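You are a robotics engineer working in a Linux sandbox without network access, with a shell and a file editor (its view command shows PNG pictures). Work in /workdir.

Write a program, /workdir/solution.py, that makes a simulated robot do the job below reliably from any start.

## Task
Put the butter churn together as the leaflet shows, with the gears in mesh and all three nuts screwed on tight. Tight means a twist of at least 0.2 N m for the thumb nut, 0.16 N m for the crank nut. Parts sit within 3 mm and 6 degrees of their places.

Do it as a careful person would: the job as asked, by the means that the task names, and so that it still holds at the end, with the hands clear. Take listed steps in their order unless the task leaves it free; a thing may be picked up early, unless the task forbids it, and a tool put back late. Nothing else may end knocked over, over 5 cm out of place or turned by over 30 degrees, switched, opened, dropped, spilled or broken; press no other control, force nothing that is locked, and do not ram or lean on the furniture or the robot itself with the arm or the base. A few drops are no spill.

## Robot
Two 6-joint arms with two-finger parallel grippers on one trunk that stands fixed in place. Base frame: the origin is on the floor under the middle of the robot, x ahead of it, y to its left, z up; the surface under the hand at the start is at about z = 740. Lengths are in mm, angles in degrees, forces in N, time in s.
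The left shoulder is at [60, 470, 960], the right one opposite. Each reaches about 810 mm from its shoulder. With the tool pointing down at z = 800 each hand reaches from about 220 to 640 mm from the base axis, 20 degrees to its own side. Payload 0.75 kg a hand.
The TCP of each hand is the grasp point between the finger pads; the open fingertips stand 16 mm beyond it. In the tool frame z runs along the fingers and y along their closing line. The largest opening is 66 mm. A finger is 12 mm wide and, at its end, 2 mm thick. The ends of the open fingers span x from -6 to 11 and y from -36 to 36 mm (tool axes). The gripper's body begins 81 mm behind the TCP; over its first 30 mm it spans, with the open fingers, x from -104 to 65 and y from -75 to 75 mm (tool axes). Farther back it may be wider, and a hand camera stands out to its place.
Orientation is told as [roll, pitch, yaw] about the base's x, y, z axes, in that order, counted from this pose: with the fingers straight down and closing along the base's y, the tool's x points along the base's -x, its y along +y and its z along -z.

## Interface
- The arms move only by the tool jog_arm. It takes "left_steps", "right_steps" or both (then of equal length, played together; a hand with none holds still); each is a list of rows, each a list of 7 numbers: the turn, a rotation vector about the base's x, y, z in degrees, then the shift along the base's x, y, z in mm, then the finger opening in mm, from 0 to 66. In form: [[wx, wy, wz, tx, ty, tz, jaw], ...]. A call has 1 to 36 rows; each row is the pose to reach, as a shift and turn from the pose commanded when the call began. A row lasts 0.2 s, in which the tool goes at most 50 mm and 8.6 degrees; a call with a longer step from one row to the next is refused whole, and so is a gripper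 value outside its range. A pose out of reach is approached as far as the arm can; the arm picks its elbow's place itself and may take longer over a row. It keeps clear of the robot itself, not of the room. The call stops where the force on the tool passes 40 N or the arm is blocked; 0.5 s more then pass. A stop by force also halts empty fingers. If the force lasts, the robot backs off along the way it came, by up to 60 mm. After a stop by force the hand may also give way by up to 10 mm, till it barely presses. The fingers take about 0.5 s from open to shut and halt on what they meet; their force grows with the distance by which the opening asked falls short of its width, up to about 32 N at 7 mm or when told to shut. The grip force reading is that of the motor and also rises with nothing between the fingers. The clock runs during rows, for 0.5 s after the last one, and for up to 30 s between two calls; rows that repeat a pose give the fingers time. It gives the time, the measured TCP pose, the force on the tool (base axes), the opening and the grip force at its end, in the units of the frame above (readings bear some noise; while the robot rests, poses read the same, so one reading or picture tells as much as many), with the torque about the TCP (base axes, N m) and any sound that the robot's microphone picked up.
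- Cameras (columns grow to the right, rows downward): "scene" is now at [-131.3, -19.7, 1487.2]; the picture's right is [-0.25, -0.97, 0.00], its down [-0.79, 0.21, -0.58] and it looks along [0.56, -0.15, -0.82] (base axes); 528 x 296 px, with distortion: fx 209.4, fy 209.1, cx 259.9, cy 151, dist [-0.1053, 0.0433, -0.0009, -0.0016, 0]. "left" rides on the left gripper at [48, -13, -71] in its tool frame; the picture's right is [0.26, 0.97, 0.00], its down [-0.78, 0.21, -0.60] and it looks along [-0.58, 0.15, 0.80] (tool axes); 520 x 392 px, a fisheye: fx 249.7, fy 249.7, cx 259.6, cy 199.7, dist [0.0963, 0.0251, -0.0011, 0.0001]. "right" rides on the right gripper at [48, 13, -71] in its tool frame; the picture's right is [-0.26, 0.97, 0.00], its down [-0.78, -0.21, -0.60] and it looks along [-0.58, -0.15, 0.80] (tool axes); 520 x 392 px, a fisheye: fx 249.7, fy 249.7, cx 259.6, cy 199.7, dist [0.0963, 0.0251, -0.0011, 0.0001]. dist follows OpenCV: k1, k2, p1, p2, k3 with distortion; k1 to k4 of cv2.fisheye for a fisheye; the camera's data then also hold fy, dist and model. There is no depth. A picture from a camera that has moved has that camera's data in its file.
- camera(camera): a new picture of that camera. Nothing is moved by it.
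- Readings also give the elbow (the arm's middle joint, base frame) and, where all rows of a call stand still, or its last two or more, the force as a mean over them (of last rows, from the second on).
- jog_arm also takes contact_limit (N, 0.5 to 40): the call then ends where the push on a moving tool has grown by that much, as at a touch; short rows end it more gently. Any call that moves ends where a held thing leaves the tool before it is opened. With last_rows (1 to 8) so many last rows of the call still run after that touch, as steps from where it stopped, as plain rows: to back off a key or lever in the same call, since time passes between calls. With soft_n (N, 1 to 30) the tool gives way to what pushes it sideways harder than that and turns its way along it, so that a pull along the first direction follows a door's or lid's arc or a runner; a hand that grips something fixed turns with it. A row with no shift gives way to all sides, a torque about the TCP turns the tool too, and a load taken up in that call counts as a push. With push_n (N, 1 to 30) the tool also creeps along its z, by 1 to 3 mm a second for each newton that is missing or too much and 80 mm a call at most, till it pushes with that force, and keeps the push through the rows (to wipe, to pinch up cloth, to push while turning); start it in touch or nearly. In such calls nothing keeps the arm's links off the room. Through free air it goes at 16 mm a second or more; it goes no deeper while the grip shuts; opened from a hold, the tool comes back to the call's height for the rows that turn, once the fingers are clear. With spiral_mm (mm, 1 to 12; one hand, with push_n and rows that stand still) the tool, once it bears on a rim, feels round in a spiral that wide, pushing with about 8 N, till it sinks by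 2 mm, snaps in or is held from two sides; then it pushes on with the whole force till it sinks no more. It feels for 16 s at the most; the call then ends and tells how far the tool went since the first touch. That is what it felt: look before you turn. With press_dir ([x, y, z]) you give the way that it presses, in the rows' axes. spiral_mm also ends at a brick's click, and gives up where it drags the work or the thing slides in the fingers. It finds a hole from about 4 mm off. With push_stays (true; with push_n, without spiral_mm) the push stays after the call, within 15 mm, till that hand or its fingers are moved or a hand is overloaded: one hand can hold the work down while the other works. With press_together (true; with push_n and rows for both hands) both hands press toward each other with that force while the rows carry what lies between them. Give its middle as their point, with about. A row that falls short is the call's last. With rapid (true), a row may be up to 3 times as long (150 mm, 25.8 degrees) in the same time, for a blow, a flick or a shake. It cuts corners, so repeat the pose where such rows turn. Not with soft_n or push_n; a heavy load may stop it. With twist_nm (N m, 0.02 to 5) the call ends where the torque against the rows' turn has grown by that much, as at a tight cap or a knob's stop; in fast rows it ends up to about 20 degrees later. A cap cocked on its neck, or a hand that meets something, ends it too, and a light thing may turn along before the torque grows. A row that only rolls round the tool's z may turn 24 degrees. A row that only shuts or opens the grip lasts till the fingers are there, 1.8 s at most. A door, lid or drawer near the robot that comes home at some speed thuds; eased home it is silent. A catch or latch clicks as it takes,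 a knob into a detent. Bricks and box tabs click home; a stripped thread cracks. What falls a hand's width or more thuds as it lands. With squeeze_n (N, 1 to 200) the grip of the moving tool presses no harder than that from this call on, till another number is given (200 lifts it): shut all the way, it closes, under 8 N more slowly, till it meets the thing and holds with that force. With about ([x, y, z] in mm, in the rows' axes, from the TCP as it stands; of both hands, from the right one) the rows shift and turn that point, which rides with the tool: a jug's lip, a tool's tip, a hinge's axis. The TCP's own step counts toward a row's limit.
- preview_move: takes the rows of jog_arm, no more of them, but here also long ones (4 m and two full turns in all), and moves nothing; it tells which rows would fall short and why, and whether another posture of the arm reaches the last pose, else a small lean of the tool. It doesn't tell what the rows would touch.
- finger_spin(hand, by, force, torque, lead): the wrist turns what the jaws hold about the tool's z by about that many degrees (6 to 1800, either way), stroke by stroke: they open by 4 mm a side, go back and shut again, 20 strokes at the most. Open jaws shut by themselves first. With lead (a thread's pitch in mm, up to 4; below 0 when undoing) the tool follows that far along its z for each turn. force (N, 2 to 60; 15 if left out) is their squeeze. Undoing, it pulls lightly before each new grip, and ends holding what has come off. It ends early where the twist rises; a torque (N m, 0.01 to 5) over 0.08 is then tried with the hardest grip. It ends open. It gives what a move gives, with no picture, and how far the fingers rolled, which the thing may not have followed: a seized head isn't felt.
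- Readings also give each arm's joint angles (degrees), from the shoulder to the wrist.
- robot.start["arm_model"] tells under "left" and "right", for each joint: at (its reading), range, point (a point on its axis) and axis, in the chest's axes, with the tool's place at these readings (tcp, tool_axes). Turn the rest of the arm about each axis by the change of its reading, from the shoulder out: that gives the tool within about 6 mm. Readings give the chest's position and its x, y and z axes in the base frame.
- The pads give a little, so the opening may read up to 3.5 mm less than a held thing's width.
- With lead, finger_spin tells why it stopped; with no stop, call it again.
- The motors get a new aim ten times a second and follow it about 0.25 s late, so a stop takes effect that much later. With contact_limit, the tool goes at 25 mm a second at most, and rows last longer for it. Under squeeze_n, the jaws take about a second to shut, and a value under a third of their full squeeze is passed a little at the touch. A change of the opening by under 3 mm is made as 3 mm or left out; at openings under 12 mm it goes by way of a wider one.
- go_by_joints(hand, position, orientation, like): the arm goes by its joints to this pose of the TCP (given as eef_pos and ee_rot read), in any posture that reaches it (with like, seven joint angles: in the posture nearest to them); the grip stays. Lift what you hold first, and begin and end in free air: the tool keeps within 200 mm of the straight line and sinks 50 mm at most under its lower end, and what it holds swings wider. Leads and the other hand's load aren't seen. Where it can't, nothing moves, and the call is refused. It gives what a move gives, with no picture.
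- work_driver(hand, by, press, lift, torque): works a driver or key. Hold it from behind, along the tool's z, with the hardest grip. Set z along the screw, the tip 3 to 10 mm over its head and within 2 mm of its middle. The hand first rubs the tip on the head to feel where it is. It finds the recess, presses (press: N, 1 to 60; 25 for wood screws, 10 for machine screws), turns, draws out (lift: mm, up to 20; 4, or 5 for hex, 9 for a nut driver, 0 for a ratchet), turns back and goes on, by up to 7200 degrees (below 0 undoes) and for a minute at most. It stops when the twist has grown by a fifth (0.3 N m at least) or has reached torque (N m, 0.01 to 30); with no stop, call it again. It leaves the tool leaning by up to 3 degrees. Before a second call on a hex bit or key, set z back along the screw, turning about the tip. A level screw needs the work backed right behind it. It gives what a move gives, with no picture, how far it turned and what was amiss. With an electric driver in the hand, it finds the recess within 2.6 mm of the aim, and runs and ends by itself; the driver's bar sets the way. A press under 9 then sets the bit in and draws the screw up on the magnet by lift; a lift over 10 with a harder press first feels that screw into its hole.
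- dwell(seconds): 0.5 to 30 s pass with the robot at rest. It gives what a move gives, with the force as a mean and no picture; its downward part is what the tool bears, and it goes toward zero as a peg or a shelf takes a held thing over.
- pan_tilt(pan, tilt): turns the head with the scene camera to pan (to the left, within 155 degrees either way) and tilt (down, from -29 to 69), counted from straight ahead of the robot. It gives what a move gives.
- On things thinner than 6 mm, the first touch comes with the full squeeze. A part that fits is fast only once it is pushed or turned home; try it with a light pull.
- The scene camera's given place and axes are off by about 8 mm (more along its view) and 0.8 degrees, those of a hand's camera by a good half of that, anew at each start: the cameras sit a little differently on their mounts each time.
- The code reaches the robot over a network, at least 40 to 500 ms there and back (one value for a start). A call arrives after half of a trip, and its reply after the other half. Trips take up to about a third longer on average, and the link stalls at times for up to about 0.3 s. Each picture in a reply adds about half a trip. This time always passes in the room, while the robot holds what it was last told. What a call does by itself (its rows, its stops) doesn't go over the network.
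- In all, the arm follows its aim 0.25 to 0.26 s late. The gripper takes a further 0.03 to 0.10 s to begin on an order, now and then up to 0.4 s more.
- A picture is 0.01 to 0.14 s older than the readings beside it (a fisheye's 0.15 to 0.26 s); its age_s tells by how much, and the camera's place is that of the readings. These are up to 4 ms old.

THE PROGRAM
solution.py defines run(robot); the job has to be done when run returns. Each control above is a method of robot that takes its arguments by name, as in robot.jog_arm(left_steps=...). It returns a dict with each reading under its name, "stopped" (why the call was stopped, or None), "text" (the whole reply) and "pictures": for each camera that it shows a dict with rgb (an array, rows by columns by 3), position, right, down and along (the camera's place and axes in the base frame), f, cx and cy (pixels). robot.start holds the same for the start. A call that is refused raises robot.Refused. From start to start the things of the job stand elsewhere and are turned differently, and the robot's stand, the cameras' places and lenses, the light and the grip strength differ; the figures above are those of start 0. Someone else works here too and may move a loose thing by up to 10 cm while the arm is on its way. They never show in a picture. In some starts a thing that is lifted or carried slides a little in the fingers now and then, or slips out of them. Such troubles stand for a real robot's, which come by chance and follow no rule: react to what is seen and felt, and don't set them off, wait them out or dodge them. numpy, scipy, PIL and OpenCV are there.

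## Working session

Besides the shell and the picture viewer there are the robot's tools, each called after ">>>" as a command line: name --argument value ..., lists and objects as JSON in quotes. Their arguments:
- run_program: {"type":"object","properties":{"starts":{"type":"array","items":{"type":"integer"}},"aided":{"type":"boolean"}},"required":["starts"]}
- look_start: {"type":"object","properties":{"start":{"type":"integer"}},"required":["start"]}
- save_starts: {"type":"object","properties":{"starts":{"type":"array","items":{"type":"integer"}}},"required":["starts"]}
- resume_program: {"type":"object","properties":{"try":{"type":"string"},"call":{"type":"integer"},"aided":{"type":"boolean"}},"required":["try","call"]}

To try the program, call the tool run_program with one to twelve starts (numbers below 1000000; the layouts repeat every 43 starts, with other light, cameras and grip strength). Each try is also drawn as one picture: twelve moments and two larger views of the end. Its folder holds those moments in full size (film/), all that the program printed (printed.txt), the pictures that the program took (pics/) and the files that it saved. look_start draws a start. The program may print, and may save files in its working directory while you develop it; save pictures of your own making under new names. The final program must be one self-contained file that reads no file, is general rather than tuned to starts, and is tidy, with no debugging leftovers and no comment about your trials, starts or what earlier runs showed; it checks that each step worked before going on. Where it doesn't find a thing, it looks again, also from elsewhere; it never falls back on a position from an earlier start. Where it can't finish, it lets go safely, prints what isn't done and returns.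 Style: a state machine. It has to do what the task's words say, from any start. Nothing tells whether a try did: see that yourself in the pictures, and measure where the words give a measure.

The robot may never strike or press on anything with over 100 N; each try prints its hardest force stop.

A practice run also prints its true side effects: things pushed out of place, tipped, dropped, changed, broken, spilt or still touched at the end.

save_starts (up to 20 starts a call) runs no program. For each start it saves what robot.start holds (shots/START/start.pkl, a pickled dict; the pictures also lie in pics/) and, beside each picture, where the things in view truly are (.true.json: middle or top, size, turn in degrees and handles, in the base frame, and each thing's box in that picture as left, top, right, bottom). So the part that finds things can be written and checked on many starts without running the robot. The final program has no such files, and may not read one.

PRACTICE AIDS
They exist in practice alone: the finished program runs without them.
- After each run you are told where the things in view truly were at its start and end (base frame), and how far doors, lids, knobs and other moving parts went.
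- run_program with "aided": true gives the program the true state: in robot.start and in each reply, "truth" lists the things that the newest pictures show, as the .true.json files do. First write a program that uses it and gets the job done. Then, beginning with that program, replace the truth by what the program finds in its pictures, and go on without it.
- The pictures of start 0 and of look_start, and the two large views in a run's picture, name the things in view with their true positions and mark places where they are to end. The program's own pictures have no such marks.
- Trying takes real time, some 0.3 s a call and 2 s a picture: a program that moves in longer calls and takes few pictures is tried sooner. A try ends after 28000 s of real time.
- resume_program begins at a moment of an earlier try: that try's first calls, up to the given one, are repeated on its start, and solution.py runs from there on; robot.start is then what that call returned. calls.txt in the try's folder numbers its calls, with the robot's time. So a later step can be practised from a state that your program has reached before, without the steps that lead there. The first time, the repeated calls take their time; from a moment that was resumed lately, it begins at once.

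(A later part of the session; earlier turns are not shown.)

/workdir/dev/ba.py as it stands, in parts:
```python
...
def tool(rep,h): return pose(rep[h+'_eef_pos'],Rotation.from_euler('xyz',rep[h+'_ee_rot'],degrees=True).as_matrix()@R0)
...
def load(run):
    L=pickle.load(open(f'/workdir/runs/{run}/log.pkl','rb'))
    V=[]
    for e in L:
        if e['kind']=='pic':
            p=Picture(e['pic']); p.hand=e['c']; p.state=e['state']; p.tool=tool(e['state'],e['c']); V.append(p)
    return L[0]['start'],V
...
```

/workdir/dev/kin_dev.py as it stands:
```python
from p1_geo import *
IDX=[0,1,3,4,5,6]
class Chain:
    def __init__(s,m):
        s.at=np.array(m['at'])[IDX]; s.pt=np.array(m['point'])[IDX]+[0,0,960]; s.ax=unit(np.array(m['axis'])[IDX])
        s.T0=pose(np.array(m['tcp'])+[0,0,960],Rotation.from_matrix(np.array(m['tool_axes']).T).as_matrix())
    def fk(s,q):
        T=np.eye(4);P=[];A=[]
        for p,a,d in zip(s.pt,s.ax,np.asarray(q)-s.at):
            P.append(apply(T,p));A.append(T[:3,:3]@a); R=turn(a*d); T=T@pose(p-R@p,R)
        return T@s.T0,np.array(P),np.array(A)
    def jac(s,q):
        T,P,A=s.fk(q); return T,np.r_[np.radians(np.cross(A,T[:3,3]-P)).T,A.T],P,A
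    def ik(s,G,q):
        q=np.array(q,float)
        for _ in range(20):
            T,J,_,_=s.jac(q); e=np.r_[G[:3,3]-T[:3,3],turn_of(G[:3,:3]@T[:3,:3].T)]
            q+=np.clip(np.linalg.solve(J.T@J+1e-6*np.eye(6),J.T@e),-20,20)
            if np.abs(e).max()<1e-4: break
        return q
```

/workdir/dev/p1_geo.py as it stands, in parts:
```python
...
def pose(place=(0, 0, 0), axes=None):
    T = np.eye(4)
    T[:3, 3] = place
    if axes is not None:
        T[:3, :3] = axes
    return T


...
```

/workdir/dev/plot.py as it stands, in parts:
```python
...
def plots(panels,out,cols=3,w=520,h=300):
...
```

View /workdir/pics/m.png

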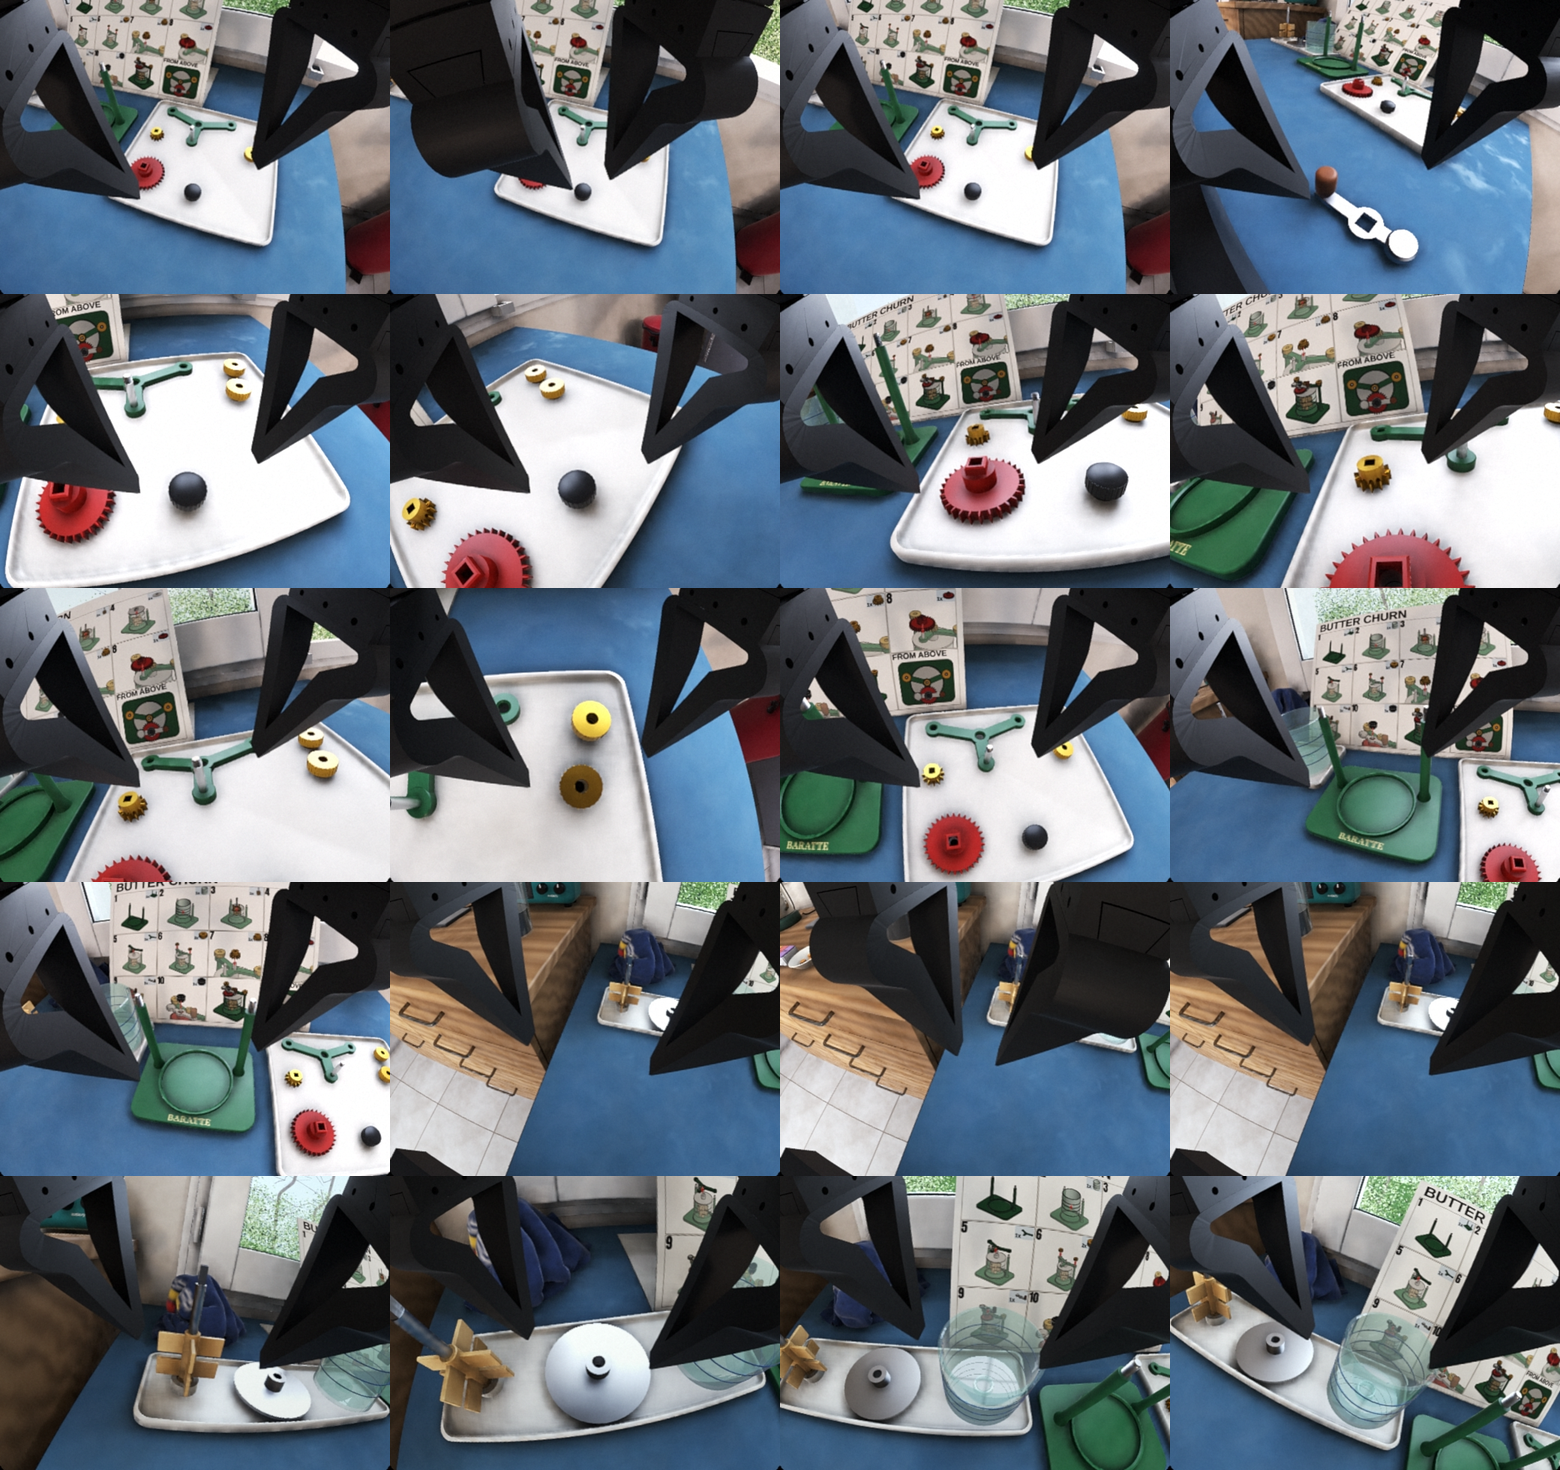

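```bash
cd /workdir; cat dev/e4.py; cat dev/plot.py; python3 - <<'E'
import pickle,sys
sys.path.insert(0,'dev')
from kin_dev import *
from ba import tool
np.set_printoptions(suppress=True,linewidth=200,precision=2)
L=pickle.load(open('runs/006_start0/log.pkl','rb'))
st=pickle.load(open('shots/0/start.pkl','rb'))
print(st['arm_model']['right'])
ch=Chain(st['arm_model']['right'])
pq=pc=None
n=0
for e in L:
    if e['kind']!='move' or e['h']!='right': continue
    r=e['rep']; q=ch.ik(tool(r,'right'),np.array(r['right_joint angles'])[IDX]); c=ch.ik(pose(*e['cmd']),q)
    if pq is not None and n<62: print(n,'dc',c-pc,'dq',q-pq,'lag',c-q)
    pq,pc=q,c;n+=1
print(n); print(r['text'])
E
```

```text
def run(robot):
    b = Bot(robot)
    b.log.append(dict(kind='start', start=robot.start))
    b.move('left', [350, 400, 1080], rpy([0, 0, 0]))
    h = 'right'
    rng = np.random.default_rng(0)
    p0 = np.array([330, -90, 930.]); Ra = lean(h, p0, 0)
    b.move(h, p0 + [0, 0, 20], Ra)
    r = robot.go_by_joints(hand=h, position=list(p0), orientation=[float(x) for x in torpy(Ra)]); b.last = r; b.cmd[h] = (p0, Ra)
    print(r['time_s'], r[h + '_eef_pos'], r[h + '_ee_rot'], torpy(Ra), extra(r))
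    for k in range(50):
        b.move(h, p0 + rng.normal(0, 7, 3), rv(rng.normal(0, 1.5, 3)) @ Ra)
        if k % 10 == 0:
            b.move(h, *b.cmd[h]); b.move(h, *b.cmd[h], hold=20)
    for k in range(30):
        b.move(h, b.cmd[h][0] + [0, 0, -1 if k < 15 else 1])
    for k in range(30):
        b.move(h, b.cmd[h][0] + [-1 if k < 15 else 1, 0, 0])
    p1 = np.array([330, -150, 770.])
    b.move(h, p1, Ra, jaw=0, hold=3)
    for k in range(14):
        r = b.move(h, b.cmd[h][0] + [0, 0, -3], hold=2)
        print(np.round(b.cmd[h][0]), r[h + '_eef_pos'], r[h + '_ee_rot'], r[h + '_ft_force'], extra(r))
    b.move(h, p1, Ra, hold=3)
    def show(r, s): print(s, r['time_s'], r[h + '_eef_pos'], r[h + '_ee_rot'], r[h + '_ft_force'], r[h + '_ft_torque'], extra(r), r['stopped'])
    show(b.last, 'up')
    show(robot.jog_arm(right_steps=[[0, 0, 0, 0, 0, -k * 5, 0] for k in range(1, 9)], contact_limit=4), 'contact')
    show(robot.jog_arm(right_steps=[[0, 0, 0, 0, 0, 0, 0]] * 3), 'still')
    show(robot.jog_arm(right_steps=[[0, 0, 0, 0, 0, 20, 0]] * 3), 'up20')
    show(robot.jog_arm(right_steps=[[0, 0, 0, 0, 0, 0, 0]] * 10, push_n=4), 'push')
    show(robot.jog_arm(right_steps=[[0, 0, 0, 0, 0, 0, 0]] * 3), 'still')
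    show(robot.jog_arm(right_steps=[[0, 0, 0, 0, 0, 0, 0]] * 10, push_n=8, spiral_mm=3), 'spiral')
    show(robot.jog_arm(right_steps=[[0, 0, 0, 0, 0, 0, 0]] * 3), 'still')
    show(robot.jog_arm(right_steps=[[0, 0, 0, 0, 0, 30, 0]] * 3), 'up30')
    b.save()
import numpy as np
from PIL import Image, ImageDraw
def plots(panels,out,cols=3,w=520,h=300):
    W=Image.new('RGB',(w*cols,h*((len(panels)+cols-1)//cols)),'white'); d=ImageDraw.Draw(W)
    for k,(title,series) in enumerate(panels):
        X=np.concatenate([np.asarray(s[0],float) for s in series]);Y=np.concatenate([np.asarray(s[1],float) for s in series])
        x0,x1,y0,y1=X.min(),X.max()+1e-9,Y.min(),Y.max()+1e-9; ox,oy=w*(k%cols),h*(k//cols)
        f=lambda x,y:(ox+45+(x-x0)/(x1-x0)*(w-60),oy+h-25-(y-y0)/(y1-y0)*(h-45))
        for t in np.linspace(0,1,5):
            y=y0+t*(y1-y0); d.line([f(x0,y),f(x1,y)],fill=(225,)*3); d.text((ox+2,f(x0,y)[1]-5),f'{y:.2f}',fill='black')
            x=x0+t*(x1-x0); d.text((f(x,y0)[0]-12,oy+h-18),f'{x:.1f}',fill='black')
        d.text((ox+60,oy+3),title,fill='black')
        for s,c in zip(series,['blue','red','green','orange','purple','black','cyan','magenta']*4):
            pts=[f(x,y) for x,y in zip(s[0],s[1])]
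            if len(s)>2 and len(pts)>1: d.line(pts,fill=c)
            for x,y in pts: d.ellipse((x-1.5,y-1.5,x+1.5,y+1.5),fill=c)
    W.save(out)
{'at': [34.04, 0.07, 0.0, 95.13, 0.09, 85.96, 33.81], 'range': [[-175.0, 175.0], [-104.0, 70.0], [0.0, 0.0], [2.0, 178.0], [-175.0, 175.0], [-105.0, 126.0], [-175.0, 175.0]], 'point': [[60.0, -470.0, -48.0], [60.0, -470.0, 0.0], [60.0, -470.0, 0.0], [109.7, -436.4, 299.9], [274.7, -324.9, 281.8], [357.2, -269.2, 272.7], [355.4, -270.2, 168.0]], 'axis': [[0.0, 0.0, 1.0], [-0.5598, 0.8286, 0.0], [0.0, 0.0, 0.0], [-0.5598, 0.8286, 0.0], [0.8252, 0.5575, -0.0906], [-0.5597, 0.8287, 0.0016], [-0.0177, -0.01, -0.9998]], 'slides': [False, False, False, False, False, False, False], 'tcp': [353.8, -271.2, 73.0], 'tool_axes': [[-0.9999, -0.0031, 0.0169], [-0.0032, 0.9999, -0.01], [-0.0169, -0.01, -0.9998]]}
1 dc [ 0.09  0.27  2.62 -0.58 -3.48 -0.3 ] dq [ 0.6   1.38  2.37 -1.13 -3.56 -0.04] lag [ 0.21 -1.1  -0.08 -0.16 -0.12 -0.1 ]
2 dc [-0. -0.  0.  0. -0. -0.] dq [ 0.   -0.02  0.05 -0.   -0.03  0.  ] lag [ 0.2  -1.07 -0.13 -0.16 -0.09 -0.1 ]
3 dc [-0. -0.  0.  0. -0. -0.] dq [ 0.11  0.06 -0.02 -0.1   0.16  0.03] lag [ 0.1  -1.14 -0.11 -0.06 -0.24 -0.14]
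4 dc [ 0.26  3.71 -4.16 -1.32  2.07  1.05] dq [ 0.01  2.8  -2.93 -0.93  1.53  0.22] lag [ 0.35 -0.22 -1.35 -0.45  0.3   0.69]
5 dc [ 1.77 -4.22  7.6   0.57 -3.93  2.26] dq [ 1.81 -2.46  5.99  0.08 -3.38  2.37] lag [ 0.31 -1.97  0.26  0.03 -0.26  0.58]
6 dc [-2.05  1.19 -3.46  1.74 -0.46 -3.58] dq [-1.83 -0.12 -2.55  1.69 -0.39 -2.83] lag [ 0.09 -0.66 -0.65  0.08 -0.34 -0.17]
7 dc [-0.07  1.57 -1.71 -1.81  3.12  0.61] dq [ 0.03  1.38 -1.57 -1.48  2.88  0.02] lag [-0.02 -0.47 -0.79 -0.25 -0.09  0.42]
8 dc [ 0.3  -2.84  3.76  2.17 -2.13 -0.49] dq [-0.01 -1.05  2.12  1.78 -1.46 -0.07] lag [ 0.29 -2.26  0.85  0.15 -0.76  0.  ]
9 dc [ 0.19 -1.6   1.26 -0.99 -2.11 -1.26] dq [ 0.24 -1.98  1.99 -0.7  -2.72 -0.87] lag [ 0.25 -1.88  0.12 -0.14 -0.16 -0.39]
10 dc [-1.63  5.9  -8.8   1.68  7.55 -2.68] dq [-1.27  4.26 -7.49  1.63  7.04 -2.81] lag [-0.11 -0.24 -1.2  -0.09  0.35 -0.26]
11 dc [ 1.    0.78 -1.44 -2.55  0.39  3.49] dq [ 0.6   1.12 -1.87 -2.24  0.73  2.65] lag [ 0.28 -0.58 -0.76 -0.4   0.02  0.58]
12 dc [ 1.64 -5.76  9.25  0.14 -6.8   3.67] dq [ 2.1  -4.31  8.34 -0.23 -6.38  4.04] lag [-0.17 -2.02  0.15 -0.03 -0.41  0.22]
13 dc [-1.77  0.29 -2.3   0.92  4.74 -2.64] dq [-1.42 -0.32 -0.77  0.78  3.76 -1.46] lag [-0.52 -1.41 -1.38  0.12  0.58 -0.96]
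14 dc [-0.  0. -0. -0. -0. -0.] dq [-0.04 -0.01 -0.08  0.1   0.09 -0.06] lag [-0.48 -1.4  -1.3   0.01  0.49 -0.9 ]
15 dc [ 0.  0.  0.  0. -0.  0.] dq [-0.03 -0.07 -0.13 -0.01  0.   -0.03] lag [-0.45 -1.32 -1.18  0.02  0.49 -0.87]
16 dc [ 0.6   6.12 -8.37 -1.85  4.1  -0.48] dq [ 0.02  5.42 -8.25 -1.5   4.02 -1.13] lag [ 0.13 -0.63 -1.3  -0.33  0.57 -0.22]
17 dc [-0.5  -4.3   5.38 -0.13 -2.8  -0.79] dq [-0.   -2.48  3.71 -0.46 -2.06 -0.65] lag [-0.37 -2.45  0.38 -0.01 -0.18 -0.36]
18 dc [ 1.52  2.37 -1.64  1.   -1.27  4.37] dq [ 0.88  0.35 -0.2   1.08 -1.37  3.49] lag [ 0.27 -0.42 -1.07 -0.08 -0.07  0.52]
19 dc [-0.23 -4.53  6.79  1.23 -4.99 -4.7 ] dq [-0.01 -3.18  5.87  0.94 -4.93 -3.72] lag [ 0.04 -1.77 -0.15  0.21 -0.12 -0.46]
20 dc [-0.02  4.43 -5.77 -0.55  4.7   1.11] dq [ 0.01  2.81 -4.43 -0.15  4.21  0.05] lag [ 0.01 -0.15 -1.49 -0.19  0.37  0.6 ]
21 dc [-1.24 -1.02  2.95 -0.32 -0.91 -1.09] dq [-0.92  0.09  1.33 -0.34 -0.23 -0.13] lag [-0.31 -1.26  0.12 -0.17 -0.32 -0.35]
22 dc [ 0.57 -2.43  0.85 -1.39  0.39  1.46] dq [ 0.22 -1.81  1.03 -1.49 -0.02  1.07] lag [ 0.04 -1.88 -0.05 -0.06  0.09  0.03]
23 dc [ 1.36 -0.19  2.29  2.04 -3.26  1.48] dq [ 1.2  -0.04  1.9   1.7  -2.85  1.01] lag [ 0.2  -2.03  0.34  0.28 -0.32  0.51]
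24 dc [-3.38  0.33 -3.29  1.72  3.08 -5.24] dq [-3.21 -0.01 -1.86  1.71  2.44 -4.15] lag [ 0.03 -1.68 -1.09  0.29  0.32 -0.58]
25 dc [ 2.03  3.52 -3.84 -3.12  2.05  5.66] dq [ 1.95  2.19 -3.69 -2.59  1.86  4.85] lag [ 0.11 -0.36 -1.24 -0.25  0.52  0.23]
26 dc [-0.  0. -0.  0.  0. -0.] dq [ 0.06  0.41 -0.65 -0.19  0.54  0.09] lag [ 0.05 -0.77 -0.59 -0.06 -0.03  0.14]
27 dc [-0.  0. -0.  0.  0. -0.] dq [ 0.02  0.02 -0.09 -0.   -0.02  0.02] lag [ 0.04 -0.79 -0.49 -0.05 -0.    0.12]
28 dc [ 1.62 -2.98  5.75 -0.84 -3.99  0.38] dq [ 1.33 -1.61  4.72 -0.57 -3.61 -0.03] lag [ 0.33 -2.16  0.53 -0.33 -0.38  0.53]
29 dc [-2.77  2.07 -4.12  4.94  1.64 -5.39] dq [-2.41  0.54 -3.21  4.24  1.42 -4.69] lag [-0.03 -0.63 -0.38  0.38 -0.16 -0.16]
30 dc [ 2.63 -2.46  3.45 -1.85 -1.24  4.23] dq [ 2.58 -1.03  2.72 -1.05 -1.4   3.51] lag [ 0.02 -2.06  0.35 -0.42  0.    0.56]
31 dc [-1.88  0.93  1.64 -1.98 -2.92 -2.34] dq [-1.71 -0.01  1.47 -2.33 -2.46 -1.44] lag [-0.14 -1.11  0.52 -0.07 -0.46 -0.35]
32 dc [ 0.38  0.38 -2.09  0.67  2.92  4.  ] dq [-0.01 -0.06 -0.73  0.63  2.42  3.17] lag [ 0.25 -0.68 -0.85 -0.02  0.03  0.48]
33 dc [-0.09  2.26 -3.17 -1.    3.67 -1.65] dq [ 0.03  2.11 -3.37 -0.89  3.78 -0.72] lag [ 0.13 -0.52 -0.64 -0.13 -0.07 -0.46]
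34 dc [-0.12 -4.09  2.41  1.52 -1.58  1.31] dq [-0.01 -2.41  1.24  1.2  -1.26  0.45] lag [ 0.03 -2.2   0.53  0.19 -0.4   0.41]
35 dc [-1.39  3.74 -5.    1.1   1.9  -4.4 ] dq [-1.17  2.2  -3.79  1.09  1.62 -3.59] lag [-0.19 -0.66 -0.68  0.2  -0.12 -0.4 ]
36 dc [ 1.29 -3.54  9.32 -2.76 -9.48  2.98] dq [ 0.79 -2.35  8.36 -2.35 -8.93  1.97] lag [ 0.31 -1.84  0.28 -0.21 -0.67  0.61]
37 dc [-0.21 -0.6  -2.03  0.86  5.41 -1.68] dq [-0.02 -0.65 -1.16  0.62  4.99 -1.  ] lag [ 0.12 -1.79 -0.59  0.03 -0.25 -0.07]
38 dc [-0. -0. -0.  0.  0. -0.] dq [ 0.03 -0.04 -0.03 -0.    0.17 -0.07] lag [ 0.09 -1.75 -0.56  0.03 -0.42  0.  ]
39 dc [ 0.  0.  0.  0. -0.  0.] dq [-0.   -0.07 -0.23  0.    0.1  -0.  ] lag [ 0.1  -1.68 -0.33  0.03 -0.52  0.01]
40 dc [ 2.29  2.01 -2.81 -2.22  0.    5.61] dq [ 2.13  0.53 -2.16 -1.8  -0.29  5.02] lag [ 0.26 -0.2  -0.98 -0.39 -0.23  0.6 ]
41 dc [-2.94 -1.55  3.38  2.82 -4.02 -4.76] dq [-2.64 -0.07  2.12  2.13 -3.42 -3.59] lag [-0.04 -1.69  0.29  0.3  -0.83 -0.57]
42 dc [ 2.42  1.29 -1.55 -2.49  2.82  1.15] dq [ 2.12 -0.17 -0.32 -2.07  2.11  0.3 ] lag [ 0.26 -0.23 -0.95 -0.12 -0.13  0.28]
43 dc [-1.76  0.69 -2.28  0.85  3.31 -3.05] dq [-1.55  0.5  -1.89  0.66  3.01 -2.73] lag [ 0.05 -0.04 -1.34  0.07  0.18 -0.03]
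44 dc [ 0.98  1.55 -1.25  2.04 -2.33  1.7 ] dq [ 0.95  1.88 -1.46  1.94 -1.86  1.29] lag [ 0.08 -0.37 -1.12  0.17 -0.3   0.38]
45 dc [-2.3  -5.11  8.48  2.5  -6.29  0.69] dq [-2.19 -3.45  6.93  2.24 -5.9   0.58] lag [-0.04 -2.03  0.43  0.43 -0.68  0.48]
46 dc [ 1.14  2.64 -4.82 -0.24  5.21 -1.42] dq [ 0.75  0.79 -3.09  0.18  4.33 -0.54] lag [ 0.36 -0.18 -1.29  0.    0.2  -0.4 ]
47 dc [ 0.01  0.81 -1.02 -2.39  3.84 -1.91] dq [ 0.04  0.85 -1.05 -1.97  3.73 -2.14] lag [ 0.33 -0.21 -1.26 -0.43  0.3  -0.17]
48 dc [ 2.59 -3.03  6.47 -5.15 -7.48  8.45] dq [ 2.78 -1.29  4.83 -5.27 -6.42  7.61] lag [ 0.15 -1.95  0.37 -0.31 -0.75  0.66]
49 dc [ -4.15   4.17 -10.48   6.72   9.68  -8.23] dq [-4.13  2.33 -8.55  6.04  8.53 -7.1 ] lag [ 0.13 -0.11 -1.55  0.36  0.4  -0.46]
50 dc [ 0.  0. -0. -0.  0.  0.] dq [ 0.03  0.12 -0.27  0.19  0.26 -0.11] lag [ 0.11 -0.23 -1.28  0.17  0.15 -0.36]
51 dc [ 0.  0. -0. -0.  0.  0.] dq [-0.    0.11 -0.24 -0.    0.13  0.  ] lag [ 0.11 -0.34 -1.04  0.17  0.02 -0.36]
52 dc [ 3.59  2.02 -1.74 -2.46 -0.78  4.47] dq [ 3.55  1.9  -1.17 -2.05 -1.16  3.65] lag [ 0.15 -0.21 -1.6  -0.24  0.4   0.46]
53 dc [-3.01 -5.41  7.24  0.73 -5.15 -3.47] dq [-2.98 -4.2   6.24  0.42 -4.85 -2.75] lag [ 0.12 -1.42 -0.6   0.07  0.1  -0.25]
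54 dc [ 3.62  3.58 -3.69 -1.73  1.45  4.84] dq [ 3.51  2.03 -2.63 -1.29  1.47  4.05] lag [ 0.24  0.13 -1.65 -0.37  0.08  0.54]
55 dc [-1.23 -1.61  2.5  -0.24 -1.54 -0.41] dq [-0.96 -0.07  1.31 -0.33 -1.32 -0.03] lag [-0.04 -1.41 -0.46 -0.28 -0.14  0.17]
56 dc [-1.59  3.76 -5.95 -0.41  3.9  -2.8 ] dq [-1.57  2.27 -4.53 -0.43  3.29 -2.27] lag [-0.05  0.08 -1.88 -0.27  0.47 -0.37]
57 dc [-0.79 -5.33  9.42  4.34 -6.18 -1.43] dq [-0.55 -3.47  7.51  3.74 -5.44 -1.17] lag [-0.29 -1.78  0.03  0.33 -0.27 -0.63]
58 dc [ 1.6   0.93  0.81 -3.23 -1.48  3.61] dq [ 0.91 -0.11  0.8  -2.33 -1.38  2.08] lag [ 0.41 -0.73  0.04 -0.57 -0.36  0.9 ]
59 dc [ 0.58  2.52 -6.58  0.85  7.42 -2.39] dq [ 0.79  2.12 -5.35 -0.06  6.82 -1.08] lag [ 0.2  -0.33 -1.2   0.35  0.24 -0.41]
60 dc [ 0.51 -3.29  4.1  -0.91 -4.57  0.68] dq [ 0.52 -1.79  2.92 -0.55 -3.93  0.04] lag [ 0.19 -1.82 -0.01 -0.01 -0.41  0.23]
61 dc [-0.    0.06  0.11 -0.   -0.17  0.  ] dq [ 0.05 -0.01  0.07 -0.   -0.17 -0.05] lag [ 0.14 -1.76  0.02 -0.01 -0.41  0.28]
137
time_s: 167.9
left_eef_pos: [353.0, 399.6, 1086.2]
left_ee_rot: [-1.1, 0.1, 0.0]
left_ft_force: [0.7, 0.2, -0.6]
left_mean force: [-0.04, -0.39, -0.26]
left_ft_torque: [0.02, -0.04, 0.01]
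left_opening: 65.9
left_grasp_force: 0.1
left_joint angles: [12.8, -11.0, 0.0, 97.1, 1.1, 93.8, 12.8]
left_elbow: [60.8, 470.1, 1265.8]
right_eef_pos: [327.3, -157.4, 778.8]
right_ee_rot: [0.0, 1.8, 54.5]
right_ft_force: [0.8, 0.6, -4.6]
right_mean force: [0.6, 0.42, -4.53]
right_ft_torque: [0.0, -0.08, -0.04]
right_opening: 0.0
right_grasp_force: 0.0
right_joint angles: [49.5, 30.5, 0.0, 103.9, -0.3, 47.5, -4.8]
right_elbow: [192.2, -315.0, 1188.0]
right joints allow a turn about the tool's z of: [180.0, -170.0]
chest position: [0.1, 0.1, 960.2]
chest axes: [[1.0, 0.0, 0.0], [0.0, 1.0, 0.0], [0.0, 0.0, 1.0]]
head pan, tilt: [-14.6, 54.9]
stops so far: 1, the hardest at 45 N
```

```bash
cd /workdir; rm -f pics/m*.png; python3 - <<'E'
import pickle,sys
sys.path.insert(0,'dev')
from kin_dev import *
from ba import tool
from plot import plots
np.set_printoptions(suppress=True,linewidth=200,precision=2)
pan=[]
for s in (0,6):
    L=pickle.load(open(f'runs/006_start{s}/log.pkl','rb'))
    st=pickle.load(open(f'shots/{s}/start.pkl','rb'))
    ch=Chain(st['arm_model']['right'])
    Q=[];C=[];X=[];XC=[]
    for e in L:
        if e['kind']!='move' or e['h']!='right': continue
        r=e['rep']; q=ch.ik(tool(r,'right'),np.array(r['right_joint angles'])[IDX]); c=ch.ik(pose(*e['cmd']),q)
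        Q.append(q);C.append(c);X.append(r['right_eef_pos']);XC.append(e['cmd'][0])
    Q,C,X,XC=[np.array(a)[60:121] for a in (Q,C,X,XC)]
    n=np.arange(len(Q))
    pan.append(('xyz read',[(n,X[:,k]-X[0,k],1) for k in range(3)]))
    pan.append(('lag j0 j1 j2',[(n,(C-Q)[:,k],1) for k in range(3)]))
    pan.append(('lag j3 j4 j5',[(n,(C-Q)[:,k],1) for k in range(3,6)]))
plots(pan,'pics/m.png')
E
```

```text
(no output)
```

View /workdir/pics/m.png

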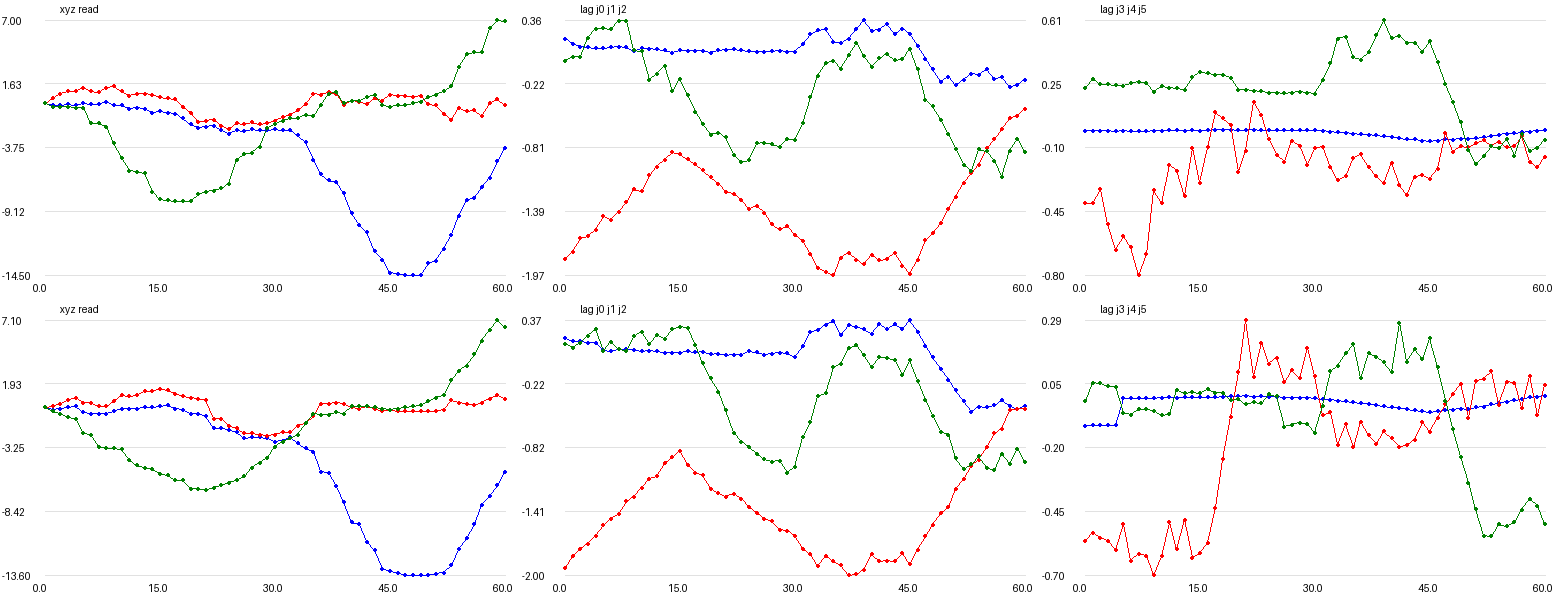

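```bash
cd /workdir; rm -f pics/m*.png; python3 - <<'E'
import pickle,sys
sys.path.insert(0,'dev')
from kin_dev import *
from ba import tool
from plot import plots
np.set_printoptions(suppress=True,linewidth=200,precision=2)
S=[[] for _ in range(6)]
for s in (0,6):
    L=pickle.load(open(f'runs/006_start{s}/log.pkl','rb'))
    st=pickle.load(open(f'shots/{s}/start.pkl','rb'))
    ch=Chain(st['arm_model']['right'])
    A=[];B=[]
    for e in L[3:]:
        if e['kind']!='move' or e['h']!='right': continue
        r=e['rep']; q=ch.ik(tool(r,'right'),np.array(r['right_joint angles'])[IDX]); c=ch.ik(pose(*e['cmd']),q)
        T,J,_,_=ch.jac(q); tau=J[:3].T@np.array(r['right_ft_force'])*180/np.pi/1000+J[3:].T@np.array(r['right_ft_torque'])
        A.append(c-q);B.append(tau)
    A,B=np.array(A),np.array(B)
    for j in range(6):
        S[j].append((A[:,j],B[:,j])); p=np.polyfit(B[:,j],A[:,j],1); print(s,j,p,np.std(np.polyval(p,B[:,j])-A[:,j]))
plots([(f'j{j}',S[j]) for j in range(6)],'pics/m.png')
E
```

```text
0 0 [-0.19  0.07] 0.17176970932106228
0 1 [-0.3  -0.93] 0.9724965217572116
0 2 [-0.21 -0.44] 0.28389452435940127
0 3 [-0. -0.] 0.17655803569229814
0 4 [-0.04 -0.35] 0.7702873457887317
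0 5 [-3.33  0.09] 0.19330365887249223
6 0 [-0.41  0.01] 0.1981053163995039
6 1 [-0.32 -0.97] 0.9672160080578134
6 2 [-0.23 -0.49] 0.24117813212878106
6 3 [-0.06 -0.03] 0.1473091906024028
6 4 [ 0.   -0.28] 0.6996070010786977
6 5 [-3.07 -0.07] 0.16572689383579614
```

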